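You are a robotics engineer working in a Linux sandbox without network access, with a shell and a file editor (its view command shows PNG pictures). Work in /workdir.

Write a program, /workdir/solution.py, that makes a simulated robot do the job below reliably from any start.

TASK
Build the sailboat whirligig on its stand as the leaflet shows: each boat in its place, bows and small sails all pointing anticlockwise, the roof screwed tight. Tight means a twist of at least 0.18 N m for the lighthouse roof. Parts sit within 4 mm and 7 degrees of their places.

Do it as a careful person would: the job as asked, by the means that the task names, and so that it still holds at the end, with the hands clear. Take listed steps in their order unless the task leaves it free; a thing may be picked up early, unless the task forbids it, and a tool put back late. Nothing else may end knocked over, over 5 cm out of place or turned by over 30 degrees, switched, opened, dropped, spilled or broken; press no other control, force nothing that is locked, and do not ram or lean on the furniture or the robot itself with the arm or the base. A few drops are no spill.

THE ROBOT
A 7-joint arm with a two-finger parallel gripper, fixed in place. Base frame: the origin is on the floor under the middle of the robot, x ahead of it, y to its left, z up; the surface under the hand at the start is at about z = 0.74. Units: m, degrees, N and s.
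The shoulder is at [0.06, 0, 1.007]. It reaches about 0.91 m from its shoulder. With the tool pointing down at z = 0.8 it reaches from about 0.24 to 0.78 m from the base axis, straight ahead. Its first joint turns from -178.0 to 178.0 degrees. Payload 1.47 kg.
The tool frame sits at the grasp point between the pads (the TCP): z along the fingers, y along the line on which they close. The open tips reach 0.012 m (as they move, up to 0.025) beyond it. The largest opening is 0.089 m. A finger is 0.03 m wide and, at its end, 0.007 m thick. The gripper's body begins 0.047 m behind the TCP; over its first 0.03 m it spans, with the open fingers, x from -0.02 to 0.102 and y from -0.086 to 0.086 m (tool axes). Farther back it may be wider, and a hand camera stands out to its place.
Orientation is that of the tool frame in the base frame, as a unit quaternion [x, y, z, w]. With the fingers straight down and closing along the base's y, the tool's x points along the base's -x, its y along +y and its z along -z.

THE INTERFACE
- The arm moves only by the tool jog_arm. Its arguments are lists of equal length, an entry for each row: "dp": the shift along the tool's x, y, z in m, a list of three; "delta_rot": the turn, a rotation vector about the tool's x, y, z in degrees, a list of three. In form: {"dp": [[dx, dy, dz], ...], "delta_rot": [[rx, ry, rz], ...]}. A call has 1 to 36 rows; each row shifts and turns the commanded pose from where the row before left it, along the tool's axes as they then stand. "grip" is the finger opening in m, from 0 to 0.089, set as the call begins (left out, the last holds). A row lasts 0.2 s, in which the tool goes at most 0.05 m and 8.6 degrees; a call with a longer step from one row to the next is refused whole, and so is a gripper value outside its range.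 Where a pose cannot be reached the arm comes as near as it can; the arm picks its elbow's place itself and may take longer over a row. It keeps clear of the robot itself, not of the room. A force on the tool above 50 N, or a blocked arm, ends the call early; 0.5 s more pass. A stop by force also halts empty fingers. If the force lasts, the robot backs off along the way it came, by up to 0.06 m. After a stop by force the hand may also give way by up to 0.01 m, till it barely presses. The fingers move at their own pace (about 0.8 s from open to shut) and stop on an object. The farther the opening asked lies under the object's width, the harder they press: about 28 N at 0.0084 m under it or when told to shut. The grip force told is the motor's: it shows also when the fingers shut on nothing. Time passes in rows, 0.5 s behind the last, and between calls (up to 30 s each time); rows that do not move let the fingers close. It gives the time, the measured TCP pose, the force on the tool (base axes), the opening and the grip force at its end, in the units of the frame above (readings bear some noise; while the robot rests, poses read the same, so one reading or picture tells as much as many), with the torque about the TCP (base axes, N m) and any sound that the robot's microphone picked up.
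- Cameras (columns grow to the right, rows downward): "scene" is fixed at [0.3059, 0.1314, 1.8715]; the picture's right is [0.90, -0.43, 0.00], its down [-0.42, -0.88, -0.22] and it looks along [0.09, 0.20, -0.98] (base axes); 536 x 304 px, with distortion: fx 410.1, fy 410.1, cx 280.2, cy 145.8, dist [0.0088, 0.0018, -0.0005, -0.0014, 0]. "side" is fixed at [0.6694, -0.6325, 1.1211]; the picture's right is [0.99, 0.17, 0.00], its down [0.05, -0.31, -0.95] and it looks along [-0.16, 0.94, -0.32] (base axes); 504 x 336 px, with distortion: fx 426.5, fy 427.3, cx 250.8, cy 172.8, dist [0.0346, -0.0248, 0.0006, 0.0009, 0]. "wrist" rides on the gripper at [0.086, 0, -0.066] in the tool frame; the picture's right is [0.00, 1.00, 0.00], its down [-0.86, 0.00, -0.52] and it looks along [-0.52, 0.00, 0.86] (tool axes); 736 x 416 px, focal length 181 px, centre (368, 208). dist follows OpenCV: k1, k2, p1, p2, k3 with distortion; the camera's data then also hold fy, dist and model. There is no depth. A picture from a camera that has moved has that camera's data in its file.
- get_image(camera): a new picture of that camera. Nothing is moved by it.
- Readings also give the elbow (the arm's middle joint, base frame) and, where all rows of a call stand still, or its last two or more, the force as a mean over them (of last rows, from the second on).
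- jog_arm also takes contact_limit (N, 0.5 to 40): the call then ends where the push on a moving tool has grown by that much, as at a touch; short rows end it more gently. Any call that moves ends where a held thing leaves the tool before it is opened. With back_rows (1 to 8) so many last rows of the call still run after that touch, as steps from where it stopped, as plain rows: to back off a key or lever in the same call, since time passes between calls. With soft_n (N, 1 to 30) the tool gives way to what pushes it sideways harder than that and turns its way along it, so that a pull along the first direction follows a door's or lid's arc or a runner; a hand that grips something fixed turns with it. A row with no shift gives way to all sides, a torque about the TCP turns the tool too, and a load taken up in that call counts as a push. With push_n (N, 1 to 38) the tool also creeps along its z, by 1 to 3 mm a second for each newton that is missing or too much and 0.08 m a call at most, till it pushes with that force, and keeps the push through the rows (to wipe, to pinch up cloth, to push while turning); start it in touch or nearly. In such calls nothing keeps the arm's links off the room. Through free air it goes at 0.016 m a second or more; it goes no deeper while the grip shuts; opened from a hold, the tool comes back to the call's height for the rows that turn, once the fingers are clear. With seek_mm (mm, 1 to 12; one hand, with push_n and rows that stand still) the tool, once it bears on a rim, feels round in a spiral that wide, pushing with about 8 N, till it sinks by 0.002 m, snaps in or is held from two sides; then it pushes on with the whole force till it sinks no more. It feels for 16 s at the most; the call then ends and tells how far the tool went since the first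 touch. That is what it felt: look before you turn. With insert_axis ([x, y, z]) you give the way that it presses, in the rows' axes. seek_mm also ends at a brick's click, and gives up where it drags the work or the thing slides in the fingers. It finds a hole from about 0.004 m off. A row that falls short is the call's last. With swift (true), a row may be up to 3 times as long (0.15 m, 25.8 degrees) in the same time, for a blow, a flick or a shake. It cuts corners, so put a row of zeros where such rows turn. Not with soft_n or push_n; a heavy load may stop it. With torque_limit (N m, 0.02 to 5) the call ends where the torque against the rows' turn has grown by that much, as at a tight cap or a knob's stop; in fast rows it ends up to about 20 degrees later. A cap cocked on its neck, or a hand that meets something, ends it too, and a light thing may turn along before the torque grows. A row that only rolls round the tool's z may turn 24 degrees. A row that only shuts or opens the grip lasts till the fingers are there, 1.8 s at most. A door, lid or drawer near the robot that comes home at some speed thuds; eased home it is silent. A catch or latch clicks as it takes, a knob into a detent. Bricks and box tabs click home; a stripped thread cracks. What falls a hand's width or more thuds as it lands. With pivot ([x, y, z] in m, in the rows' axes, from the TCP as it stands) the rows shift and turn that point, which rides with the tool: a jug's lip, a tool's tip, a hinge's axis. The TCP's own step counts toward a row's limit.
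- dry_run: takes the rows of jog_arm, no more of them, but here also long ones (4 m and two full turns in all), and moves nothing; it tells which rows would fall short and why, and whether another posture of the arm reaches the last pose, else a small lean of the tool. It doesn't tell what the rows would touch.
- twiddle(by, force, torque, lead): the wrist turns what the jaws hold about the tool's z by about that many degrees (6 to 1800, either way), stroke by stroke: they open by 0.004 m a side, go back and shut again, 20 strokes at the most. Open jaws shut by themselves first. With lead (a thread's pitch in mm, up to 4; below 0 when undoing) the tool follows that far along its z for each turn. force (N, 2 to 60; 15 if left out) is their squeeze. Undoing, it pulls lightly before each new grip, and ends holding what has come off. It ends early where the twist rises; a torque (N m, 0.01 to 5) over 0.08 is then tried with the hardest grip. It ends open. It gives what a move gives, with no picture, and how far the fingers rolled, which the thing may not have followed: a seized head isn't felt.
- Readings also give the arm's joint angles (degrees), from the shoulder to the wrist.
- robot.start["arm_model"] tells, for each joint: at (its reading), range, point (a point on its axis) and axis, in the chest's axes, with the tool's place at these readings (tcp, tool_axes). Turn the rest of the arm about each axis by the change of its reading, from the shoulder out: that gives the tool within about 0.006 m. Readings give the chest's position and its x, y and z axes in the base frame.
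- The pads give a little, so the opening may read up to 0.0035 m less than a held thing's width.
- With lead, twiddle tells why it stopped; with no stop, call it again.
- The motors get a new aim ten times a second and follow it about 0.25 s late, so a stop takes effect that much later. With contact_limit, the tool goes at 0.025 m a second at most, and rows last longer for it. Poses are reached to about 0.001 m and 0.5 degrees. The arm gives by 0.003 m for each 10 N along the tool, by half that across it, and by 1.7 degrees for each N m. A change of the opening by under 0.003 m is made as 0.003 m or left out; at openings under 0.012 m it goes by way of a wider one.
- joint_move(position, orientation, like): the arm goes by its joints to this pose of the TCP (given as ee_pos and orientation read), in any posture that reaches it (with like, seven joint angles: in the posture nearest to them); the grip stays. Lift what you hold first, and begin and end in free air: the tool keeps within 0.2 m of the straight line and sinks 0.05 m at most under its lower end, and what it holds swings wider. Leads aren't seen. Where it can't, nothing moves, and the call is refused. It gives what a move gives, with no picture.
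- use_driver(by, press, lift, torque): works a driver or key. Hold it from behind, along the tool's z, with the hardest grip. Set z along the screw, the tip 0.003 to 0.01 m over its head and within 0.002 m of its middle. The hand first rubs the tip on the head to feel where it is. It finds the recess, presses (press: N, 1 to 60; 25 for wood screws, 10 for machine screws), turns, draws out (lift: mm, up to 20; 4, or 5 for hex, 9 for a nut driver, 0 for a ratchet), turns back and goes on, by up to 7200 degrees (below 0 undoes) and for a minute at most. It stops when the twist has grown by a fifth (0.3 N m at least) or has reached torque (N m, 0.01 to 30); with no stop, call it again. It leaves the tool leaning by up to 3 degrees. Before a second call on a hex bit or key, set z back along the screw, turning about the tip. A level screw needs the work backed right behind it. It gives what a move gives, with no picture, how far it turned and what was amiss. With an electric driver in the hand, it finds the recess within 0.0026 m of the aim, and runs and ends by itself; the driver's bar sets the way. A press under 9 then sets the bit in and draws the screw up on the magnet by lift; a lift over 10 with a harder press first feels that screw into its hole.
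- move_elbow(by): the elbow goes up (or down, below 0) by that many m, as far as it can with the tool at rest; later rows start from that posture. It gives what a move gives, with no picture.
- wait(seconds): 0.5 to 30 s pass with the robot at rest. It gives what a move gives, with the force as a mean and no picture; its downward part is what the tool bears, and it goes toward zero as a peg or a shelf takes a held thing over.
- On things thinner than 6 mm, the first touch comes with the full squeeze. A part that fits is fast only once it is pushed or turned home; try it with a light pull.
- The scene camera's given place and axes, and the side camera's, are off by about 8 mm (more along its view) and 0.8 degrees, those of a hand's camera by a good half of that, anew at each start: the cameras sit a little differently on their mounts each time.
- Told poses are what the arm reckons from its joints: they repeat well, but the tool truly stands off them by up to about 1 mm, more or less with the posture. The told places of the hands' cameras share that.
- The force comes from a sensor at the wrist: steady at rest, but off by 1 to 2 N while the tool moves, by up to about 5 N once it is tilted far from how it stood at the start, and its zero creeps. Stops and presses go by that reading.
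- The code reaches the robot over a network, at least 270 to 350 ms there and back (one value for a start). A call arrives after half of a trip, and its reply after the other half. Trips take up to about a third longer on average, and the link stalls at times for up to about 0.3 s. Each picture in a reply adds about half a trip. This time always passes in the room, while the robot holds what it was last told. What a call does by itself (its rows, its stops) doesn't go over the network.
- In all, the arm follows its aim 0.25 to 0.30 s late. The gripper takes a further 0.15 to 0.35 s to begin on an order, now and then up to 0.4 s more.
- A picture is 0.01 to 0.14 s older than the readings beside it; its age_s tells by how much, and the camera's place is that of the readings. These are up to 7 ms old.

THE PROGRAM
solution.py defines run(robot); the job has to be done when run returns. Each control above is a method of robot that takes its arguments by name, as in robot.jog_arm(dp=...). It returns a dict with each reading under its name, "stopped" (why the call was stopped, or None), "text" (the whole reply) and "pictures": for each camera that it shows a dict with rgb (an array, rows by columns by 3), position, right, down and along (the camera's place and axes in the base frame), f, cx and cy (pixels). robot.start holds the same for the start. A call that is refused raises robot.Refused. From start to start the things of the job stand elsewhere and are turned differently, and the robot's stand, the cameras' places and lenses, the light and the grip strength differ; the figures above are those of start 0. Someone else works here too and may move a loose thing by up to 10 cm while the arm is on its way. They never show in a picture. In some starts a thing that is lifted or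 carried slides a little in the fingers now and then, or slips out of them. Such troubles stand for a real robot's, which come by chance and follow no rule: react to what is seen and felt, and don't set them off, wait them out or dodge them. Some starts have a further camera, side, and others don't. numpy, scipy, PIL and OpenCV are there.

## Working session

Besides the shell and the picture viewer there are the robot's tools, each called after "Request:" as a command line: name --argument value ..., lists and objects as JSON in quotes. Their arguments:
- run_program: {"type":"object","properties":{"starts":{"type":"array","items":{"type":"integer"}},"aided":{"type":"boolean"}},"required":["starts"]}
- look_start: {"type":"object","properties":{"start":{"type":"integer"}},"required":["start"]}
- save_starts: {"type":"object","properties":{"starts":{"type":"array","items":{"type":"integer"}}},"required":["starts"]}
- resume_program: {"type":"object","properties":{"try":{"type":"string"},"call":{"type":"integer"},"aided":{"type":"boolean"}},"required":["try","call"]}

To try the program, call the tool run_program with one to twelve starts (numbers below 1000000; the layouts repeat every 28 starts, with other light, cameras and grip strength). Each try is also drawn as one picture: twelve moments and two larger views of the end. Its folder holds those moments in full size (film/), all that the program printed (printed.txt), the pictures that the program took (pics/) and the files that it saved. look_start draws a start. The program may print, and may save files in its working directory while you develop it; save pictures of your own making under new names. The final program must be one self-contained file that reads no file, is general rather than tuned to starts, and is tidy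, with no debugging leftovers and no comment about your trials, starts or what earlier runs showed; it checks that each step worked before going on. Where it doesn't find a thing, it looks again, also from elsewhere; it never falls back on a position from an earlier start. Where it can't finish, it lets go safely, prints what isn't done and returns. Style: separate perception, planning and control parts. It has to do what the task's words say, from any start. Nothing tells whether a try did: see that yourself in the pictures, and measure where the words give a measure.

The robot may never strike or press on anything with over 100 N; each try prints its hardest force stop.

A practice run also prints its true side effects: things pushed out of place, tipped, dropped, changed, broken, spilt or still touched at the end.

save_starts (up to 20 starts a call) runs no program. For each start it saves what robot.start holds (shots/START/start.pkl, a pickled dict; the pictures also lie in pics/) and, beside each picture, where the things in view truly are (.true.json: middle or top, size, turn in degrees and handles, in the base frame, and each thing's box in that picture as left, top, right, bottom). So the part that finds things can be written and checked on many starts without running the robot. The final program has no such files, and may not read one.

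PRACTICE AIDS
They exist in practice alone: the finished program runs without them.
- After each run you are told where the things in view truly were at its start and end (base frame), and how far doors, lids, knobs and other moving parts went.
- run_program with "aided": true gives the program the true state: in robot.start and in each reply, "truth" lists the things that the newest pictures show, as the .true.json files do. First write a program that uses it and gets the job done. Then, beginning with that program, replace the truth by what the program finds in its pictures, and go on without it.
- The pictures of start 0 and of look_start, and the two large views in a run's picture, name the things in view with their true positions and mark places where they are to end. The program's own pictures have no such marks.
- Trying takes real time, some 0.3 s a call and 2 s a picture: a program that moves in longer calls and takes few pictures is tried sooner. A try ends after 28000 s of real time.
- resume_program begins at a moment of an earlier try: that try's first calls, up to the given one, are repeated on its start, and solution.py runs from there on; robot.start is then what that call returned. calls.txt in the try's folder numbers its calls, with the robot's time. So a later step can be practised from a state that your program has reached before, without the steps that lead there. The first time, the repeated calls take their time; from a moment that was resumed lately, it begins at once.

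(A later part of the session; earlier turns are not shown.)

Request:
run_program --starts '[8,13,16,23,25,27]' --aided true

```text
start 8: the program ran to its end; ended at 1607 s after 534 calls; force stops 0; side effects: none; picture: runs/024_start8/film.png
truly, at the start (base frame, m): whirligig stand middle [0.431, 0.096, 0.834], turned -1.0 degrees; brass bearing disc middle [0.565, -0.417, 0.744], turned -3.0 degrees; teal cross arm middle [0.489, 0.252, 0.756], turned 8.0 degrees; white cross arm middle [0.573, 0.338, 0.756], turned -5.0 degrees; red boat hull middle [0.349, -0.194, 0.752], turned -85.0 degrees; wooden sail middle [0.358, 0.502, 0.81], turned -110.0 degrees; blue boat hull middle [0.402, -0.427, 0.752], turned 120.0 degrees; wooden sail middle [0.423, 0.478, 0.81], turned -110.0 degrees; orange boat hull middle [0.508, -0.128, 0.752], turned -113.0 degrees; wooden sail middle [0.489, 0.453, 0.81], turned -110.0 degrees; green boat hull middle [0.313, 0.034, 0.752], turned 105.0 degrees; wooden sail middle [0.555, 0.429, 0.81], turned -110.0 degrees; white tower piece middle [0.611, -0.063, 0.762], turned 97.0 degrees; black tower piece middle [0.756, -0.23, 0.757], turned -84.0 degrees; gallery disc middle [0.509, -0.33, 0.744], turned 74.0 degrees; lantern bead middle [0.41, -0.23, 0.751], turned 9.0 degrees
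truly, at the end (base frame, m): whirligig stand middle [0.43, 0.095, 0.834], turned -1.0 degrees; brass bearing disc middle [0.43, 0.095, 0.784], turned 57.0 degrees; teal cross arm middle [0.43, 0.096, 0.804], turned 49.0 degrees; white cross arm middle [0.43, 0.096, 0.804], turned -41.0 degrees; red boat hull middle [0.349, -0.194, 0.752], turned -85.0 degrees; wooden sail middle [0.358, 0.502, 0.81], turned -110.0 degrees; blue boat hull middle [0.402, -0.427, 0.752], turned 120.0 degrees; wooden sail middle [0.423, 0.478, 0.81], turned -110.0 degrees; orange boat hull middle [0.508, -0.128, 0.752], turned -113.0 degrees; wooden sail middle [0.489, 0.453, 0.81], turned -110.0 degrees; green boat hull middle [0.289, 0.327, 0.752], turned 160.0 degrees; wooden sail middle [0.555, 0.429, 0.81], turned -110.0 degrees; white tower piece middle [0.43, 0.095, 0.828], turned 140.0 degrees; black tower piece middle [0.742, -0.142, 0.76], turned 123.0 degrees; gallery disc middle [0.509, -0.33, 0.744], turned 74.0 degrees; lantern bead middle [0.41, -0.23, 0.751], turned 9.0 degrees
  81 Trouble: INJECTED teal arm at [0.49 0.25 0.9 ].
 147 Trouble: INJECTED white arm at [0.53 0.24 0.98].
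 284 Trouble: INJECTED white tower piece at [ 0.61 -0.06  0.98].
 350 Trouble: INJECTED black tower piece at [ 0.74 -0.22  0.99].
 412 Trouble: the black tower piece isn't where it was.
 452 Trouble: the black tower piece can't be taken up where it lies.
 489 Trouble: the black tower piece can't be taken up where it lies.
 529 Trouble: the black tower piece isn't where it was.
 534 Not done: black tower piece on the stand.
 534 Not done: gallery disc on the stand.
 534 Not done: lantern bead on the stand.
 534 Not done: roof on the stand.
 534 Not done: red hull on the teal arm.
 534 Not done: blue hull on the white arm.
 534 Not done: orange hull on the teal arm.
 534 Not done: green hull on the white arm.
 534 Not done: sail on the red hull.
 534 Not done: sail on the blue hull.
 534 Not done: sail on the orange hull.
 534 Not done: sail on the green hull.
 534 Not done: screwing the roof tight.

start 13: the program ran to its end; ended at 2262 s after 735 calls; force stops 0; side effects: none; picture: runs/024_start13/film.png
truly, at the start (base frame, m): whirligig stand middle [0.635, 0.096, 0.834], turned 21.0 degrees; brass bearing disc middle [0.703, -0.424, 0.744], turned 71.0 degrees; teal cross arm middle [0.498, 0.052, 0.756], turned 93.0 degrees; white cross arm middle [0.515, 0.269, 0.756], turned -2.0 degrees; red boat hull middle [0.365, -0.315, 0.752], turned 87.0 degrees; wooden sail middle [0.452, 0.377, 0.81], turned -70.0 degrees; blue boat hull middle [0.3, -0.377, 0.752], turned -88.0 degrees; wooden sail middle [0.517, 0.401, 0.81], turned -70.0 degrees; orange boat hull middle [0.325, 0.056, 0.752], turned 13.0 degrees; wooden sail middle [0.583, 0.426, 0.81], turned -70.0 degrees; green boat hull middle [0.458, -0.408, 0.752], turned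 -83.0 degrees; wooden sail middle [0.648, 0.45, 0.81], turned -70.0 degrees; white tower piece middle [0.38, -0.195, 0.762], turned 0.0 degrees; black tower piece middle [0.674, -0.233, 0.757], turned -157.0 degrees; gallery disc middle [0.599, -0.116, 0.744], turned -28.0 degrees; lantern bead middle [0.459, -0.164, 0.751], turned 30.0 degrees
truly, at the end (base frame, m): whirligig stand middle [0.635, 0.096, 0.834], turned 21.0 degrees; brass bearing disc middle [0.635, 0.097, 0.784], turned 156.0 degrees; teal cross arm middle [0.635, 0.096, 0.804], turned 39.0 degrees; white cross arm middle [0.635, 0.096, 0.804], turned -52.0 degrees; red boat hull middle [0.722, 0.183, 0.813], turned 129.0 degrees; wooden sail middle [0.44, 0.411, 0.758], turned -162.0 degrees; blue boat hull middle [0.552, 0.185, 0.813], turned -142.0 degrees; wooden sail middle [0.511, 0.398, 0.81], turned -70.0 degrees; orange boat hull middle [0.548, 0.01, 0.813], turned -51.0 degrees; wooden sail middle [0.489, 0.466, 0.764], turned -138.0 degrees; green boat hull middle [0.72, 0.007, 0.813], turned 39.0 degrees; wooden sail middle [0.721, 0.185, 0.875], turned 129.0 degrees; white tower piece middle [0.635, 0.096, 0.828], turned 48.0 degrees; black tower piece middle [0.635, 0.096, 0.868], turned -150.0 degrees; gallery disc middle [0.635, 0.096, 0.89], turned -3.0 degrees; lantern bead middle [0.635, 0.096, 0.906], turned 61.0 degrees
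  59 Trouble: INJECTED brass disc at [ 0.59 -0.34  0.98].
 188 Trouble: INJECTED black tower piece at [ 0.67 -0.23  0.99].
 262  held True [ 0.2  0.  -0.1] [ 0.   2.3 -0. ] free [-0.5 -0.1  0.5] [ 0.6 -0.2 -0. ] 0.93 [ 1 16  5 96 -2 69 -2]
 279 Trouble: INJECTED lantern bead at [ 0.5  -0.13  0.98].
 406 Trouble: INJECTED blue hull at [ 0.3  -0.36  0.9 ].
 531 Trouble: INJECTED sail at [0.56 0.4  1.05].
 580 Trouble: INJECTED sail at [0.51 0.25 0.98].
 631 Trouble: the hand touched something on its way to the sail.
 691 Trouble: INJECTED sail at [0.44 0.39 0.98].
 730 Trouble: the sail can't be taken up where it lies.
 735 Not done: sail on the blue hull.
 735 Not done: sail on the orange hull.
 735 Not done: sail on the green hull.

start 16: the program ran to its end; ended at 2932 s after 1018 calls; force stops 0; side effects: none; picture: runs/024_start16/film.png
truly, at the start (base frame, m): whirligig stand middle [0.397, -0.059, 0.834], turned -90.0 degrees; brass bearing disc middle [0.525, -0.451, 0.744], turned -32.0 degrees; teal cross arm middle [0.513, 0.083, 0.756], turned -174.0 degrees; white cross arm middle [0.477, 0.204, 0.756], turned 7.0 degrees; red boat hull middle [0.329, -0.303, 0.752], turned 64.0 degrees; wooden sail middle [0.322, 0.311, 0.81], turned -84.0 degrees; blue boat hull middle [0.369, -0.461, 0.752], turned -107.0 degrees; wooden sail middle [0.391, 0.318, 0.81], turned -84.0 degrees; orange boat hull middle [0.653, -0.187, 0.752], turned -175.0 degrees; wooden sail middle [0.461, 0.325, 0.81], turned -84.0 degrees; green boat hull middle [0.528, -0.565, 0.752], turned 166.0 degrees; wooden sail middle [0.531, 0.332, 0.81], turned -84.0 degrees; white tower piece middle [0.678, -0.342, 0.762], turned -1.0 degrees; black tower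 piece middle [0.768, -0.462, 0.757], turned -50.0 degrees; gallery disc middle [0.464, -0.218, 0.744], turned 3.0 degrees; lantern bead middle [0.434, -0.586, 0.751], turned -21.0 degrees
truly, at the end (base frame, m): whirligig stand middle [0.397, -0.06, 0.834], turned -90.0 degrees; brass bearing disc middle [0.397, -0.059, 0.784], turned -9.0 degrees; teal cross arm middle [0.398, -0.06, 0.804], turned -155.0 degrees; white cross arm middle [0.398, -0.06, 0.804], turned -64.0 degrees; red boat hull middle [0.504, 0.002, 0.813], turned 115.0 degrees; wooden sail middle [0.331, 0.115, 0.774], turned 84.0 degrees; blue boat hull middle [0.335, 0.045, 0.813], turned -155.0 degrees; wooden sail middle [0.528, 0.104, 0.742], turned -105.0 degrees; orange boat hull middle [0.292, -0.122, 0.813], turned -65.0 degrees; wooden sail middle [0.293, -0.125, 0.875], turned -65.0 degrees; green boat hull middle [0.46, -0.165, 0.813], turned 26.0 degrees; wooden sail middle [0.462, -0.164, 0.875], turned 26.0 degrees; white tower piece middle [0.398, -0.06, 0.828], turned 31.0 degrees; black tower piece middle [0.397, -0.06, 0.868], turned -24.0 degrees; gallery disc middle [0.397, -0.06, 0.89], turned 59.0 degrees; lantern bead middle [0.397, -0.059, 0.906], turned 34.0 degrees
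  46 Trouble: INJECTED brass disc at [ 0.52 -0.45  0.9 ].
  95 STOP jog_arm stopped in row 11: the held thing left the tool; the commanded pose is now the measured one
  95 Trouble: stopped in row 11: the held thing left the tool; the commanded pose is now the measured one.
 164  held True [-0.2  0.2  3.3] [-0.  -0.1 -0. ] free [-0.1 -0.1  0.1] [ 0.4  0.1 -0. ] 0.85 [-24 -26   6 140   3  66 -45]
 183 Trouble: INJECTED white arm at [0.48 0.2  0.93].
 346 Trouble: INJECTED black tower piece at [ 0.58 -0.37  1.  ].
 484 STOP jog_arm stopped in row 5: the held thing left the tool; the commanded pose is now the measured one
 484 Trouble: stopped in row 5: the held thing left the tool; the commanded pose is now the measured one.
 534 Trouble: INJECTED red hull at [ 0.28 -0.31  0.92].
 631 Trouble: INJECTED orange hull at [ 0.66 -0.19  0.9 ].
 697 STOP jog_arm stopped in row 5: the held thing left the tool; the commanded pose is now the measured one
 697 Trouble: stopped in row 5: the held thing left the tool; the commanded pose is now the measured one.
 782 Trouble: INJECTED sail at [0.35 0.23 0.98].
 847 Trouble: INJECTED sail at [0.45 0.13 0.95].
 895 Trouble: the jaws didn't shut well on the sail.
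 934 Trouble: the sail can't be taken up where it lies.
 976 Trouble: the sail isn't where it was.
1013 Trouble: the sail can't be taken up where it lies.
1018 Not done: sail on the red hull.
1018 Not done: sail on the blue hull.

start 23: the program ran to its end; ended at 2606 s after 841 calls; force stops 0; side effects: none; picture: runs/024_start23/film.png
truly, at the start (base frame, m): whirligig stand middle [0.511, 0.471, 0.834], turned -149.0 degrees; brass bearing disc middle [0.303, 0.532, 0.744], turned -81.0 degrees; teal cross arm middle [0.229, 0.404, 0.756], turned 111.0 degrees; white cross arm middle [0.107, 0.62, 0.756], turned -130.0 degrees; red boat hull middle [0.371, 0.17, 0.752], turned -85.0 degrees; wooden sail middle [-0.052, 0.596, 0.81], turned -40.0 degrees; blue boat hull middle [0.491, 0.093, 0.752], turned 32.0 degrees; wooden sail middle [-0.006, 0.649, 0.81], turned -40.0 degrees; orange boat hull middle [0.633, 0.137, 0.752], turned 140.0 degrees; wooden sail middle [0.039, 0.702, 0.81], turned -40.0 degrees; green boat hull middle [0.565, 0.279, 0.752], turned -147.0 degrees; wooden sail middle [0.085, 0.756, 0.81], turned -40.0 degrees; white tower piece middle [0.659, 0.365, 0.762], turned 39.0 degrees; black tower piece middle [0.483, 0.208, 0.757], turned -82.0 degrees; gallery disc middle [0.582, 0.036, 0.744], turned -173.0 degrees; lantern bead middle [0.507, -0.035, 0.751], turned -56.0 degrees
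truly, at the end (base frame, m): whirligig stand middle [0.511, 0.471, 0.834], turned -149.0 degrees; brass bearing disc middle [0.511, 0.472, 0.784], turned -99.0 degrees; teal cross arm middle [0.511, 0.471, 0.804], turned 66.0 degrees; white cross arm middle [0.125, 0.425, 0.754], turned 125.0 degrees; red boat hull middle [0.371, 0.17, 0.752], turned -85.0 degrees; wooden sail middle [-0.052, 0.596, 0.81], turned -40.0 degrees; blue boat hull middle [0.491, 0.093, 0.752], turned 32.0 degrees; wooden sail middle [-0.006, 0.649, 0.81], turned -40.0 degrees; orange boat hull middle [0.633, 0.137, 0.752], turned 140.0 degrees; wooden sail middle [0.039, 0.702, 0.81], turned -40.0 degrees; green boat hull middle [0.657, 0.019, 0.758], turned -167.0 degrees; wooden sail middle [0.085, 0.756, 0.81], turned -40.0 degrees; white tower piece middle [0.659, 0.365, 0.762], turned 39.0 degrees; black tower piece middle [0.483, 0.208, 0.757], turned -82.0 degrees; gallery disc middle [0.582, 0.036, 0.744], turned -173.0 degrees; lantern bead middle [0.507, -0.035, 0.751], turned -56.0 degrees
  47 STOP jog_arm stopped in row 7: the held thing left the tool; the commanded pose is now the measured one
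  47 Trouble: stopped in row 7: the held thing left the tool; the commanded pose is now the measured one.
 100 Trouble: INJECTED brass disc at [0.3  0.53 0.93].
 169 STOP jog_arm stopped in row 5: the held thing left the tool; the commanded pose is now the measured one
 169 Trouble: stopped in row 5: the held thing left the tool; the commanded pose is now the measured one.
 264 Trouble: INJECTED white arm at [0.15 0.61 1.  ].
 419 Trouble: the white arm can't be brought to its place.
 562 Trouble: the white arm can't be brought to its place.
 699 Trouble: the white arm can't be brought to its place.
 835 Trouble: the white arm can't be brought to its place.
 840 Not done: white arm on the stand.
 840 Not done: white tower piece on the stand.
 840 Not done: black tower piece on the stand.
 840 Not done: gallery disc on the stand.
 840 Not done: lantern bead on the stand.
 840 Not done: roof on the stand.
 840 Not done: red hull on the teal arm.
 840 Not done: blue hull on the white arm.
 840 Not done: orange hull on the teal arm.
 840 Not done: green hull on the white arm.
 840 Not done: sail on the red hull.
 840 Not done: sail on the blue hull.
 840 Not done: sail on the orange hull.
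 840 Not done: sail on the green hull.
 840 Not done: screwing the roof tight.

start 25: the program ran to its end; ended at 4713 s after 1442 calls; force stops 0; side effects: none; picture: runs/024_start25/film.png
truly, at the start (base frame, m): whirligig stand middle [0.527, 0.106, 0.834], turned -128.0 degrees; brass bearing disc middle [0.491, -0.253, 0.744], turned 126.0 degrees; teal cross arm middle [0.528, 0.31, 0.756], turned 10.0 degrees; white cross arm middle [0.512, 0.405, 0.756], turned 1.0 degrees; red boat hull middle [0.377, 0.068, 0.752], turned -73.0 degrees; wooden sail middle [0.436, 0.56, 0.81], turned -111.0 degrees; blue boat hull middle [0.556, -0.384, 0.752], turned -156.0 degrees; wooden sail middle [0.501, 0.535, 0.81], turned -111.0 degrees; orange boat hull middle [0.363, -0.071, 0.752], turned 82.0 degrees; wooden sail middle [0.567, 0.51, 0.81], turned -111.0 degrees; green boat hull middle [0.314, -0.271, 0.752], turned -94.0 degrees; wooden sail middle [0.632, 0.486, 0.81], turned -111.0 degrees; white tower piece middle [0.395, -0.266, 0.762], turned -77.0 degrees; black tower piece middle [0.457, -0.031, 0.757], turned 73.0 degrees; gallery disc middle [0.565, -0.037, 0.744], turned 169.0 degrees; lantern bead middle [0.74, -0.213, 0.751], turned 72.0 degrees
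truly, at the end (base frame, m): whirligig stand middle [0.527, 0.107, 0.834], turned -127.0 degrees; brass bearing disc middle [0.527, 0.107, 0.784], turned 163.0 degrees; teal cross arm middle [0.527, 0.107, 0.804], turned 53.0 degrees; white cross arm middle [0.527, 0.107, 0.804], turned -37.0 degrees; red boat hull middle [0.592, 0.211, 0.813], turned 142.0 degrees; wooden sail middle [0.631, 0.044, 0.875], turned 51.0 degrees; blue boat hull middle [0.423, 0.173, 0.813], turned -127.0 degrees; wooden sail middle [0.572, 0.391, 0.742], turned -125.0 degrees; orange boat hull middle [0.462, 0.003, 0.813], turned -38.0 degrees; wooden sail middle [0.47, 0.332, 0.774], turned 35.0 degrees; green boat hull middle [0.63, 0.042, 0.813], turned 52.0 degrees; wooden sail middle [0.422, 0.171, 0.875], turned -128.0 degrees; white tower piece middle [0.527, 0.107, 0.828], turned -29.0 degrees; black tower piece middle [0.527, 0.107, 0.868], turned 108.0 degrees; gallery disc middle [0.527, 0.107, 0.89], turned 161.0 degrees; lantern bead middle [0.526, 0.107, 0.906], turned 93.0 degrees
  43 STOP jog_arm stopped in row 7: the held thing left the tool; the commanded pose is now the measured one
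  43 Trouble: stopped in row 7: the held thing left the tool; the commanded pose is now the measured one.
  92 Trouble: INJECTED brass disc at [ 0.49 -0.26  0.88].
 173 Trouble: INJECTED teal arm at [0.53 0.31 0.9 ].
 285 Trouble: INJECTED black tower piece at [ 0.44 -0.14  1.  ].
 333 STOP jog_arm stopped in row 4: the held thing left the tool; the commanded pose is now the measured one
 333 Trouble: stopped in row 4: the held thing left the tool; the commanded pose is now the measured one.
 522 Trouble: INJECTED red hull at [0.41 0.1  1.  ].
 571  held True [1.3 0.4 2.5] [0.  2.2 0. ] free [-0.9 -0.2  0.7] [ 0.4 -0.4  0. ] 0.80 [30 29 -7 93  4 58 60]
 638 Trouble: INJECTED blue hull at [ 0.57 -0.38  1.02].
 719  held True [2.4 0.8 1.6] [-0.   4.3  0. ] free [ 0.3 -0.  -0.2] [ 0.3  0.1 -0. ] 0.68 [ 11 -10  17 144   4  45 -27]
 836 Trouble: INJECTED sail at [0.62 0.37 1.  ].
 989 Trouble: INJECTED sail at [0.53 0.4  0.95].
1219 Trouble: the jaws didn't shut well on the sail.
1340 Trouble: the jaws didn't shut well on the sail.
1379 Trouble: the sail can't be taken up where it lies.
1434 Trouble: the hand touched something on its way to the sail.
1441 Not done: sail on the red hull.
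1441 Not done: sail on the orange hull.

start 27: the program ran to its end; ended at 3285 s after 1149 calls; force stops 0; side effects: none; picture: runs/024_start27/film.png
truly, at the start (base frame, m): whirligig stand middle [0.363, 0.38, 0.834], turned -43.0 degrees; brass bearing disc middle [0.515, 0.312, 0.744], turned -89.0 degrees; teal cross arm middle [0.194, 0.56, 0.756], turned 50.0 degrees; white cross arm middle [0.311, 0.528, 0.756], turned 29.0 degrees; red boat hull middle [0.281, 0.253, 0.752], turned 176.0 degrees; wooden sail middle [0.033, 0.568, 0.81], turned -34.0 degrees; blue boat hull middle [0.564, 0.063, 0.752], turned -123.0 degrees; wooden sail middle [0.073, 0.626, 0.81], turned -34.0 degrees; orange boat hull middle [0.502, 0.198, 0.752], turned 145.0 degrees; wooden sail middle [0.112, 0.684, 0.81], turned -34.0 degrees; green boat hull middle [0.385, 0.153, 0.752], turned 180.0 degrees; wooden sail middle [0.151, 0.741, 0.81], turned -34.0 degrees; white tower piece middle [0.513, 0.447, 0.762], turned 34.0 degrees; black tower piece middle [0.781, 0.347, 0.757], turned 21.0 degrees; gallery disc middle [0.769, 0.227, 0.744], turned -173.0 degrees; lantern bead middle [0.685, 0.18, 0.751], turned 14.0 degrees
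truly, at the end (base frame, m): whirligig stand middle [0.362, 0.379, 0.834], turned -45.0 degrees; brass bearing disc middle [0.362, 0.38, 0.784], turned -85.0 degrees; teal cross arm middle [0.362, 0.38, 0.804], turned 65.0 degrees; white cross arm middle [0.363, 0.38, 0.804], turned -24.0 degrees; red boat hull middle [0.403, 0.495, 0.813], turned 156.0 degrees; wooden sail middle [0.246, 0.417, 0.875], turned -116.0 degrees; blue boat hull middle [0.247, 0.419, 0.813], turned -116.0 degrees; wooden sail middle [-0.008, 0.674, 0.746], turned -133.0 degrees; orange boat hull middle [0.323, 0.264, 0.813], turned -25.0 degrees; wooden sail middle [0.017, 0.714, 0.743], turned -133.0 degrees; green boat hull middle [0.479, 0.34, 0.813], turned 67.0 degrees; wooden sail middle [0.21, 0.534, 0.742], turned 52.0 degrees; white tower piece middle [0.362, 0.38, 0.828], turned 172.0 degrees; black tower piece middle [0.362, 0.38, 0.868], turned 39.0 degrees; gallery disc middle [0.362, 0.38, 0.89], turned -139.0 degrees; lantern bead middle [0.362, 0.38, 0.906], turned 49.0 degrees
 130 Trouble: INJECTED teal arm at [0.19 0.56 0.88].
 219 Trouble: INJECTED white tower piece at [0.51 0.44 1.  ].
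 483 Trouble: INJECTED roof at [0.66 0.14 0.98].
 599 Trouble: INJECTED red hull at [0.58 0.23 0.9 ].
 702 Trouble: INJECTED green hull at [0.4  0.15 0.9 ].
 768 Trouble: INJECTED sail at [0.19 0.61 0.99].
 822 Trouble: INJECTED sail at [0.12 0.65 1.05].
 876 Trouble: INJECTED sail at [0.08 0.62 0.95].
 944 Trouble: the hand didn't get to where it was sent.
 987 Trouble: the jaws didn't shut well on the sail.
1041 Trouble: the jaws didn't shut well on the sail.
1095 Trouble: the jaws didn't shut well on the sail.
1143 Trouble: the hand didn't get to where it was sent.
1147 Not done: sail on the red hull.
1147 Not done: sail on the orange hull.
1147 Not done: sail on the green hull.
```

```bash
cd /workdir && f(){ awk -v a=$2 '$1>=a' runs/024_start$1/trace.txt | grep -E "Trouble|made out|seize|set down|let go|STOP|  !|sight (sail|black|white arm)" | sed -E 's/ off .* w / w /' | cut -c1-175; }; echo == 8; f 8 350; echo == 23; f 23 264 | head -32
```

```text
== 8
 350  991.8   ! ['heard: thud']
 350  991.8 Trouble: INJECTED black tower piece at [ 0.74 -0.22  0.99].
 387 1108.4 made out black tower piece lead [ 0.747 -0.142  0.757] ('', array([ 0.742, -0.147,  0.759]), 104) true ([0.742, -0.142, 0.76], 97)
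 390 1133.4  sight black tower piece True [0.2 3.3 0. ] [ 0.1  0.7 -2.8] 0.33 0.54
 393 1139.4  sight black tower piece False [0. 0. 0.] [0. 0. 0.] 0.12 0.41
 397 1145.7  sight black tower piece True [2.6 2.2 0. ] [ 0.1  0.6 -2.5] 0.31 0.56
 400 1151.9  sight black tower piece False [0. 0. 0.] [0. 0. 0.] 0.07 0.31
 404 1158.5  sight black tower piece True [ 1.7 -0.5  0. ] [ 0.1  0.5 -2.1] 0.32 0.55
 407 1164.6  sight black tower piece False [0. 0. 0.] [0. 0. 0.] 0.05 0.27
 412 1179.2  sight black tower piece False [0. 0. 0.] [0. 0. 0.] 0.08 0.50
 412 1179.2 Trouble: the black tower piece isn't where it was.
 449 1300.1 made out black tower piece lead [ 0.747 -0.141  0.757] ('', array([ 0.743, -0.147,  0.759]), 104) true ([0.742, -0.142, 0.76], 97)
 452 1316.6  sight black tower piece True [-1.1  2.9  0. ] [-0.1 -2.3  9.4] 0.32 0.55
 452 1316.6 Trouble: the black tower piece can't be taken up where it lies.
 489 1437.5 made out black tower piece lead [ 0.746 -0.141  0.757] ('', array([ 0.741, -0.145,  0.765]), 31) true ([0.742, -0.142, 0.76], 97)
 489 1437.5 Trouble: the black tower piece can't be taken up where it lies.
 526 1567.5 made out black tower piece lead [ 0.747 -0.141  0.757] ('', array([ 0.742, -0.147,  0.758]), 104) true ([0.742, -0.142, 0.76], 97)
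 529 1592.3  sight black tower piece False [0. 0. 0.] [0. 0. 0.] 0.13 0.58
 529 1592.3 Trouble: the black tower piece isn't where it was.
== 23
 264  821.8   ! ['heard: thud']
 264  821.8 Trouble: INJECTED white arm at [0.15 0.61 1.  ].
 306  943.9 made out white arm lead [0.137 0.591 0.756] ('', array([0.146, 0.587, 0.754]), 90) true ([0.146, 0.587, 0.754], 90)
 310  967.9  sight white arm True [-0.5 -0.1  0. ] [ 0. -0. -0.] 0.95 0.68
 313  973.5  sight white arm True [ 0. -0.  0.] [-0. -0. -0.] 0.91 0.68
 315  975.9  seize white arm True w 0.0179 tilt 0 [ 81  36   3 101  -2  44  51]
 322 1004.1  let go [0.3 0.5 9.8] F [-1.6, 0.4, 0.2]
 324 1007.6 set down
 336 1037.1 made out white arm lead [0.165 0.591 0.762] ('', array([0.151, 0.593, 0.754]), 90) true ([0.151, 0.593, 0.754], 90)
 339 1060.2  sight white arm True [0.2 0.4 0. ] [-0.  0. -0.] 0.91 0.68
 342 1065.9  sight white arm True [-0.3  0.1  0. ] [-0.   0.  -0.1] 0.90 0.66
 344 1068.6  seize white arm True w 0.0179 tilt 0 [77 43  4 87 -4 49  4]
 350 1087.4  let go [-0.3  0.  10.3] F [-1.6, 0.7, 0.4]
 352 1090.9 set down
 364 1122.2 made out white arm lead [0.171 0.631 0.762] ('', array([0.155, 0.633, 0.754]), 90) true ([0.156, 0.634, 0.754], 90)
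 367 1144.8  sight white arm True [-0.3 -0.9  0. ] [-0.  0. -0.] 0.94 0.71
 370 1150.2  sight white arm True [-0.1 -0.9  0. ] [ 0.  0. -0.] 0.94 0.70
 372 1152.6  seize white arm True w 0.0179 tilt 0 [75 42  8 91 -7 48  6]
 378 1171.4  let go [0.5 0.9 7.2] F [-1.7, 0.4, 0.1]
 380 1174.9 set down
 392 1206.1 made out white arm lead [0.164 0.59  0.762] ('', array([0.146, 0.595, 0.754]), 90) true ([0.146, 0.595, 0.754], 90)
 395 1230.8  sight white arm True [0.3 0.3 0. ] [-0.  0. -0.] 0.91 0.67
 398 1236.3  sight white arm True [-0.4 -0.1  0. ] [ 0. -0. -0.] 0.90 0.67
 400 1238.9  seize white arm True w 0.0179 tilt 0 [78 44  4 87 -4 49  1]
 406 1258.1  let go [0.1 0.6 9.3] F [-1.8, 0.5, 0.2]
 408 1261.7 set down
 419 1292.3 made out white arm lead [0.171 0.632 0.762] ('', array([0.15 , 0.635, 0.754]), 90) true ([0.151, 0.636, 0.754], 90)
 419 1292.3 Trouble: the white arm can't be brought to its place.
 455 1421.9  sight white arm True [0.3 0.3 0. ] [-0.   0.  -0.1] 0.91 0.64
 458 1427.4  sight white arm True [-0.1  0.3  0. ] [-0.  0. -0.] 0.90 0.64
 460 1430.1  seize white arm True w 0.0179 tilt 0 [ 68  54  20  72 -20  58  10]
 466 1449.6  let go [-0.3 -0.2  8.9] F [-1.6, 0.4, 0.2]
```

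```bash
cd /workdir && f(){ awk -v a=$2 '$1>=a' runs/024_start$1/trace.txt | grep -E "Trouble|made out|seize|set down|STOP|  !|sight (sail) False" | sed -E 's/ off .* w / w /; s/array//g' | cut -c1-165; }; echo == 13; f 13 531; echo == 16; f 16 782 ; echo == 25; f 25 836; echo == 27; f 27 768
```

```text
== 13
 531 1566.8   ! ['heard: thud']
 531 1566.8 Trouble: INJECTED sail at [0.56 0.4  1.05].
 569 1676.3 made out sail lead [0.505 0.46  0.765] ('', ([0.489, 0.464, 0.764]), 107) true ([0.489, 0.464, 0.764], 107)
 577 1716.9  seize sail True w 0.0048 tilt 0 [ 32  21  12 110  -6  49 -64]
 580 1724.6   ! ['heard: thud']
 580 1724.6 Trouble: INJECTED sail at [0.51 0.25 0.98].
 617 1832.6 made out sail lead [0.47  0.315 0.765] None true ([0.467, 0.339, 0.763], 71)
 626 1880.2 made out sail lead [0.865 0.5   0.795] ('', ([0.876, 0.512, 0.768]), 68) true ([0.721, 0.185, 0.875], 0)
 631 1912.3 Trouble: the hand touched something on its way to the sail.
 671 2027.1 made out sail lead [0.519 0.402 0.81 ] None true ([0.511, 0.398, 0.81], 8)
 680 2072.4 made out sail lead [0.47  0.315 0.765] ('', ([0.466, 0.339, 0.763]), 71) true ([0.467, 0.339, 0.763], 71)
 688 2106.0  seize sail True w 0.026 tilt 35 [ 48  43  12  86 -36  78 -36]
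 691 2113.0   ! ['heard: thud']
 691 2113.0 Trouble: INJECTED sail at [0.44 0.39 0.98].
 730 2222.9 made out sail lead [0.519 0.401 0.81 ] ('', ([0.427, 0.407, 0.77 ]), 115) true ([0.44, 0.411, 0.758], 104)
 730 2222.9 Trouble: the sail can't be taken up where it lies.
== 16
 782 2181.2   ! ['heard: thud']
 782 2181.2 Trouble: INJECTED sail at [0.35 0.23 0.98].
 818 2279.1 made out sail lead [0.34  0.135 0.795] ('', ([0.332, 0.116, 0.774]), 107) true ([0.331, 0.115, 0.774], 107)
 827 2315.0  seize sail True w 0.0047 tilt 0 [ 56  29 -25 102  14  53 109]
 844 2353.9  seize sail True w 0.0047 tilt 0 [ 44   7  -1 131   0  43 -53]
 847 2362.7   ! ['heard: thud, thud']
 847 2362.7 Trouble: INJECTED sail at [0.45 0.13 0.95].
 884 2459.2 made out sail lead [0.515 0.105 0.745] ('', ([0.533, 0.103, 0.743]), 90) true ([0.533, 0.104, 0.742], 90)
 894 2512.3  seize sail False w 0.0137 tilt 42 [   0   62    0   56   17  100 -160]
 895 2514.6 Trouble: the jaws didn't shut well on the sail.
 934 2622.7 made out sail lead [0.51  0.105 0.745] ('', ([0.528, 0.103, 0.743]), 90) true ([0.528, 0.104, 0.742], 90)
 934 2622.7 Trouble: the sail can't be taken up where it lies.
 971 2754.7 made out sail lead [0.34  0.135 0.795] ('', ([0.332, 0.116, 0.774]), 107) true ([0.331, 0.115, 0.774], 107)
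 976 2786.9  sight sail False [0. 0. 0.] [0. 0. 0.] 0.67 0.00
 976 2786.9 Trouble: the sail isn't where it was.
1013 2888.5 made out sail lead [0.51  0.105 0.745] ('', ([0.528, 0.103, 0.743]), 90) true ([0.528, 0.104, 0.742], 90)
1013 2888.5 Trouble: the sail can't be taken up where it lies.
== 25
 836 2370.7   ! ['heard: thud']
 836 2370.7 Trouble: INJECTED sail at [0.62 0.37 1.  ].
 873 2496.4 made out sail lead [0.87  0.6   0.795] None true ([0.633, 0.485, 0.81], 0)
 882 2539.7 made out sail lead [0.94  0.305 0.83 ] ('', ([0.948, 0.472, 0.801]), 78) true ([0.633, 0.485, 0.81], 0)
 890 2580.7  seize sail True w 0.0049 tilt 10 [ 36  59   6  49   0  63 -30]
 917 2634.3  seize sail True w 0.0049 tilt 0 [ 46  46  15  71 -12  64  -7]
 986 2760.6  seize sail True w 0.0049 tilt 0 [ 42  52  15  61 -12  68 -12]
 989 2768.1   ! ['heard: thud']
 989 2768.1 Trouble: INJECTED sail at [0.53 0.4  0.95].
1028 2897.2 made out sail lead [0.935 0.645 0.83 ] None true ([0.58, 0.388, 0.742], 90)
1037 2943.5 made out sail lead [0.9   0.695 0.83 ] None true ([0.58, 0.388, 0.742], 90)
1046 2990.3 made out sail lead [0.87  0.605 0.795] None true ([0.58, 0.388, 0.742], 90)
1055 3037.7 made out sail lead [0.945 0.565 0.83 ] None true ([0.58, 0.388, 0.742], 90)
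1064 3088.0 made out sail lead [0.96  0.7   0.795] None true ([0.58, 0.388, 0.742], 90)
1073 3135.2 made out sail lead [0.935 0.645 0.83 ] None true ([0.58, 0.388, 0.742], 90)
1082 3179.1 made out sail lead [0.9   0.695 0.83 ] None true ([0.58, 0.388, 0.742], 90)
1091 3232.0 made out sail lead [0.87  0.605 0.795] None true ([0.58, 0.388, 0.742], 90)
1100 3273.5 made out sail lead [0.945 0.565 0.83 ] None true ([0.58, 0.388, 0.742], 90)
1109 3315.1 made out sail lead [0.96  0.7   0.795] None true ([0.58, 0.388, 0.742], 90)
1152 3465.4 made out sail lead [0.87  0.605 0.795] None true ([0.58, 0.388, 0.742], 90)
1161 3510.3 made out sail lead [0.93 0.69 0.83] None true ([0.58, 0.388, 0.742], 90)
1171 3557.0 made out sail lead [0.57  0.4   0.745] ('', ([0.58 , 0.388, 0.743]), 90) true ([0.58, 0.388, 0.742], 90)
1181 3613.2 made out sail lead [0.87  0.605 0.795] None true ([0.58, 0.388, 0.742], 90)
1190 3655.8 made out sail lead [0.93 0.69 0.83] None true ([0.58, 0.388, 0.742], 90)
1199 3705.2 made out sail lead [0.945 0.62  0.83 ] None true ([0.58, 0.388, 0.742], 90)
1208 3745.1 made out sail lead [0.95 0.5  0.83] ('', ([0.88 , 0.629, 0.77 ]), 117) true ([0.58, 0.388, 0.742], 90)
1218 3777.4  seize sail False w 0.0137 tilt 42 [  17   64    3   56   37   79 -124]
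1219 3780.1 Trouble: the jaws didn't shut well on the sail.
1258 3910.5 made out sail lead [0.87  0.6   0.795] None true ([0.575, 0.39, 0.742], 90)
1267 3950.3 made out sail lead [0.895 0.7   0.83 ] None true ([0.575, 0.39, 0.742], 90)
1276 3991.8 made out sail lead [0.935 0.63  0.83 ] None true ([0.575, 0.39, 0.742], 90)
1286 4038.1 made out sail lead [0.56  0.4   0.745] ('', ([0.575, 0.389, 0.743]), 90) true ([0.575, 0.39, 0.742], 90)
1295 4097.8 made out sail lead [0.87  0.6   0.795] None true ([0.575, 0.39, 0.742], 90)
1304 4139.5 made out sail lead [0.895 0.7   0.83 ] None true ([0.575, 0.39, 0.742], 90)
1313 4190.3 made out sail lead [0.935 0.63  0.83 ] None true ([0.575, 0.39, 0.742], 90)
1322 4242.1 made out sail lead [0.955 0.7   0.795] None true ([0.575, 0.39, 0.742], 90)
1331 4285.6 made out sail lead [0.945 0.48  0.83 ] ('', ([0.902, 0.622, 0.791]), 89) true ([0.575, 0.39, 0.742], 90)
1339 4312.5  seize sail False w 0.014 tilt 35 [  13   68   19   50   15   79 -120]
1340 4315.0 Trouble: the jaws didn't shut well on the sail.
1379 4447.4 made out sail lead [0.555 0.4   0.745] ('', ([0.572, 0.391, 0.743]), 90) true ([0.572, 0.391, 0.742], 90)
1379 4447.4 Trouble: the sail can't be taken up where it lies.
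1418 4609.6 made out sail lead [0.9  0.7  0.83] None true ([0.572, 0.391, 0.742], 90)
1427 4663.7 made out sail lead [0.935 0.635 0.83 ] ('', ([0.806, 0.739, 0.808]), 174) true ([0.572, 0.391, 0.742], 90)
1434 4696.4 Trouble: the hand touched something on its way to the sail.
== 27
 768 2104.9   ! ['heard: thud']
 768 2104.9 Trouble: INJECTED sail at [0.19 0.61 0.99].
 810 2217.1 made out sail lead [0.2   0.55  0.745] ('', ([0.211, 0.535, 0.743]), 90) true ([0.21, 0.535, 0.742], 90)
 819 2267.3  seize sail True w 0.005 tilt 0 [ 90  50  -9  63   7  67 115]
 822 2274.5   ! ['heard: thud']
 822 2274.5 Trouble: INJECTED sail at [0.12 0.65 1.05].
 865 2398.1 made out sail lead [0.02  0.69  0.745] ('', ([0.009, 0.704, 0.743]), 90) true ([0.009, 0.704, 0.742], 90)
 873 2435.1  seize sail True w 0.005 tilt 0 [ 87  36   1  87   0  57 -58]
 876 2440.8 Trouble: INJECTED sail at [0.08 0.62 0.95].
 920 2565.7 made out sail lead [0.    0.645 0.765] ('', ([-0.015,  0.663,  0.746]), 91) true ([-0.015, 0.664, 0.746], 91)
 928 2601.6  seize sail True w 0.005 tilt 0 [ 76  26  17 104  -9  51 -48]
 944 2643.8   ! ['the forearm leant on something, up to 39 N', 'hardest press of base, trunk or arm so far: 38 N']
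 944 2643.8 Trouble: the hand didn't get to where it was sent.
 945 2645.6   ! ['the forearm leant on something, up to 36 N', 'hardest press of base, trunk or arm so far: 38 N']
 946 2647.5   ! ['the forearm leant on something, up to 35 N', 'hardest press of base, trunk or arm so far: 38 N']
 947 2652.8   ! ['hardest press of base, trunk or arm so far: 38 N']
 948 2655.3   ! ['hardest press of base, trunk or arm so far: 38 N']
 949 2657.4   ! ['hardest press of base, trunk or arm so far: 38 N']
 950 2662.2   ! ['hardest press of base, trunk or arm so far: 38 N']
 951 2666.7   ! ['hardest press of base, trunk or arm so far: 38 N']
 953 2670.9   ! ['hardest press of base, trunk or arm so far: 38 N']
 955 2675.1   ! ['hardest press of base, trunk or arm so far: 38 N']
 957 2679.3   ! ['hardest press of base, trunk or arm so far: 38 N']
 959 2683.7   ! ['hardest press of base, trunk or arm so far: 38 N']
 961 2687.3   ! ['hardest press of base, trunk or arm so far: 38 N']
 963 2692.3   ! ['hardest press of base, trunk or arm so far: 38 N']
 965 2697.3   ! ['hardest press of base, trunk or arm so far: 38 N']
 967 2702.3   ! ['hardest press of base, trunk or arm so far: 38 N']
 970 2708.6   ! ['hardest press of base, trunk or arm so far: 38 N']
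 973 2714.9   ! ['hardest press of base, trunk or arm so far: 38 N']
 976 2728.1   ! ['hardest press of base, trunk or arm so far: 38 N']
 977 2734.2   ! ['hardest press of base, trunk or arm so far: 38 N']
 978 2739.9   ! ['hardest press of base, trunk or arm so far: 38 N']
 979 2745.5   ! ['hardest press of base, trunk or arm so far: 38 N']
 982 2749.3   ! ['hardest press of base, trunk or arm so far: 38 N']
 983 2752.8   ! ['the forearm leant on something, up to 24 N', 'hardest press of base, trunk or arm so far: 38 N']
 985 2755.4   ! ['hardest press of base, trunk or arm so far: 38 N']
 986 2755.4  seize sail True w 0.0112 tilt 35 [  44   40   31  108   30   30 -100]
 987 2757.8   ! ['hardest press of base, trunk or arm so far: 38 N']
 987 2757.8 Trouble: the jaws didn't shut well on the sail.
 988 2759.7   ! ['hardest press of base, trunk or arm so far: 38 N']
 989 2761.5   ! ['hardest press of base, trunk or arm so far: 38 N']
 990 2768.9   ! ['hardest press of base, trunk or arm so far: 38 N']
 991 2770.0   ! ['hardest press of base, trunk or arm so far: 38 N']
 992 2771.7   ! ['hardest press of base, trunk or arm so far: 38 N']
 993 2773.8   ! ['hardest press of base, trunk or arm so far: 38 N']
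 994 2778.6   ! ['hardest press of base, trunk or arm so far: 38 N']
 995 2783.1   ! ['hardest press of base, trunk or arm so far: 38 N']
 997 2787.3   ! ['hardest press of base, trunk or arm so far: 38 N']
 999 2791.6   ! ['hardest press of base, trunk or arm so far: 38 N']
1001 2795.8   ! ['hardest press of base, trunk or arm so far: 38 N']
1003 2800.2   ! ['hardest press of base, trunk or arm so far: 38 N']
1005 2803.7   ! ['hardest press of base, trunk or arm so far: 38 N']
1007 2808.7   ! ['hardest press of base, trunk or arm so far: 38 N']
1009 2813.7   ! ['hardest press of base, trunk or arm so far: 38 N']
1011 2818.9   ! ['hardest press of base, trunk or arm so far: 38 N']
1014 2825.2   ! ['hardest press of base, trunk or arm so far: 38 N']
1017 2831.5   ! ['hardest press of base, trunk or arm so far: 38 N']
1020 2855.2   ! ['hardest press of base, trunk or arm so far: 38 N']
1021 2862.3   ! ['hardest press of base, trunk or arm so far: 38 N']
1023 2867.7   ! ['hardest press of base, trunk or arm so far: 38 N']
1026 2874.5   ! ['hardest press of base, trunk or arm so far: 38 N']
1029 2881.5   ! ['hardest press of base, trunk or arm so far: 38 N']
1031 2883.0 made out sail lead [0.2   0.55  0.745] ('', ([0.211, 0.534, 0.743]), 90) true ([0.21, 0.534, 0.742], 90)
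1032 2905.8   ! ['hardest press of base, trunk or arm so far: 38 N']
1033 2912.2   ! ['hardest press of base, trunk or arm so far: 38 N']
1034 2918.3   ! ['hardest press of base, trunk or arm so far: 38 N']
1036 2920.7   ! ['hardest press of base, trunk or arm so far: 38 N']
1037 2924.2   ! ['hardest press of base, trunk or arm so far: 38 N']
1039 2926.9   ! ['hardest press of base, trunk or arm so far: 38 N']
1040 2926.9  seize sail False w 0.0135 tilt 10 [ 98  71  -7  41  15  62 132]
1041 2929.3   ! ['hardest press of base, trunk or arm so far: 38 N']
1041 2929.3 Trouble: the jaws didn't shut well on the sail.
1042 2931.2   ! ['hardest press of base, trunk or arm so far: 38 N']
1043 2933.5   ! ['hardest press of base, trunk or arm so far: 38 N']
1044 2938.6   ! ['hardest press of base, trunk or arm so far: 38 N']
1045 2943.4   ! ['hardest press of base, trunk or arm so far: 38 N']
1046 2944.4   ! ['hardest press of base, trunk or arm so far: 38 N']
1047 2945.7   ! ['hardest press of base, trunk or arm so far: 38 N']
1048 2948.1   ! ['hardest press of base, trunk or arm so far: 38 N']
1049 2953.3   ! ['hardest press of base, trunk or arm so far: 38 N']
1050 2958.4   ! ['hardest press of base, trunk or arm so far: 38 N']
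1052 2962.6   ! ['hardest press of base, trunk or arm so far: 38 N']
1054 2966.8   ! ['hardest press of base, trunk or arm so far: 38 N']
1056 2970.9   ! ['hardest press of base, trunk or arm so far: 38 N']
1058 2975.2   ! ['hardest press of base, trunk or arm so far: 38 N']
1060 2978.8   ! ['hardest press of base, trunk or arm so far: 38 N']
1062 2983.8   ! ['hardest press of base, trunk or arm so far: 38 N']
1064 2988.8   ! ['hardest press of base, trunk or arm so far: 38 N']
1066 2993.8   ! ['hardest press of base, trunk or arm so far: 38 N']
1069 3000.2   ! ['hardest press of base, trunk or arm so far: 38 N']
1072 3006.4   ! ['hardest press of base, trunk or arm so far: 38 N']
1075 3024.8   ! ['hardest press of base, trunk or arm so far: 38 N']
1076 3031.0   ! ['hardest press of base, trunk or arm so far: 38 N']
1077 3037.3   ! ['hardest press of base, trunk or arm so far: 38 N']
1079 3042.7   ! ['hardest press of base, trunk or arm so far: 38 N']
1081 3048.2   ! ['hardest press of base, trunk or arm so far: 38 N']
1083 3053.7   ! ['hardest press of base, trunk or arm so far: 38 N']
1085 3055.2 made out sail lead [0.03  0.7   0.765] ('', ([0.015, 0.711, 0.743]), 90) true ([0.015, 0.711, 0.743], 90)
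1086 3076.6   ! ['hardest press of base, trunk or arm so far: 38 N']
1087 3083.0   ! ['hardest press of base, trunk or arm so far: 38 N']
1088 3089.4   ! ['hardest press of base, trunk or arm so far: 38 N']
1090 3091.8   ! ['hardest press of base, trunk or arm so far: 38 N']
1091 3095.3   ! ['hardest press of base, trunk or arm so far: 38 N']
1093 3097.9   ! ['hardest press of base, trunk or arm so far: 38 N']
1094 3097.9  seize sail False w 0.0139 tilt 6 [108  62 -14  56   9  59 136]
1095 3100.4   ! ['hardest press of base, trunk or arm so far: 38 N']
1095 3100.4 Trouble: the jaws didn't shut well on the sail.
1096 3102.2   ! ['hardest press of base, trunk or arm so far: 38 N']
1097 3104.5   ! ['hardest press of base, trunk or arm so far: 38 N']
1098 3109.6   ! ['hardest press of base, trunk or arm so far: 38 N']
1099 3114.5   ! ['hardest press of base, trunk or arm so far: 38 N']
1100 3115.8   ! ['hardest press of base, trunk or arm so far: 38 N']
1101 3117.2   ! ['hardest press of base, trunk or arm so far: 38 N']
1102 3119.1   ! ['hardest press of base, trunk or arm so far: 38 N']
1103 3124.4   ! ['hardest press of base, trunk or arm so far: 38 N']
1104 3129.5   ! ['hardest press of base, trunk or arm so far: 38 N']
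1106 3133.7   ! ['hardest press of base, trunk or arm so far: 38 N']
1108 3137.9   ! ['hardest press of base, trunk or arm so far: 38 N']
1110 3142.2   ! ['hardest press of base, trunk or arm so far: 38 N']
1112 3146.4   ! ['hardest press of base, trunk or arm so far: 38 N']
1114 3150.0   ! ['hardest press of base, trunk or arm so far: 38 N']
1116 3155.0   ! ['hardest press of base, trunk or arm so far: 38 N']
1118 3160.0   ! ['hardest press of base, trunk or arm so far: 38 N']
1120 3165.1   ! ['hardest press of base, trunk or arm so far: 38 N']
1123 3171.5   ! ['hardest press of base, trunk or arm so far: 38 N']
1125 3176.6   ! ['hardest press of base, trunk or arm so far: 38 N']
1128 3199.4   ! ['hardest press of base, trunk or arm so far: 38 N']
1129 3206.0   ! ['hardest press of base, trunk or arm so far: 38 N']
1130 3212.5   ! ['hardest press of base, trunk or arm so far: 38 N']
1132 3218.0   ! ['hardest press of base, trunk or arm so far: 38 N']
1134 3223.6   ! ['hardest press of base, trunk or arm so far: 38 N']
1137 3230.7   ! ['hardest press of base, trunk or arm so far: 38 N']
1138 3230.7 made out sail lead [0.005 0.655 0.765] ('', ([-0.008,  0.674,  0.746]), 92) true ([-0.008, 0.674, 0.746], 92)
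1139 3261.0   ! ['hardest press of base, trunk or arm so far: 38 N']
1140 3266.8   ! ['hardest press of base, trunk or arm so far: 38 N']
1142 3269.1   ! ['hardest press of base, trunk or arm so far: 38 N']
1143 3272.5   ! ['the forearm leant on something, up to 46 N', 'hardest press of base, trunk or arm so far: 46 N']
1143 3272.5 Trouble: the hand didn't get to where it was sent.
1144 3274.4   ! ['the forearm leant on something, up to 46 N', 'hardest press of base, trunk or arm so far: 46 N']
1145 3276.7   ! ['the forearm leant on something, up to 45 N', 'hardest press of base, trunk or arm so far: 46 N']
1146 3281.8   ! ['hardest press of base, trunk or arm so far: 46 N']
1147 3284.4   ! ['hardest press of base, trunk or arm so far: 46 N']
```

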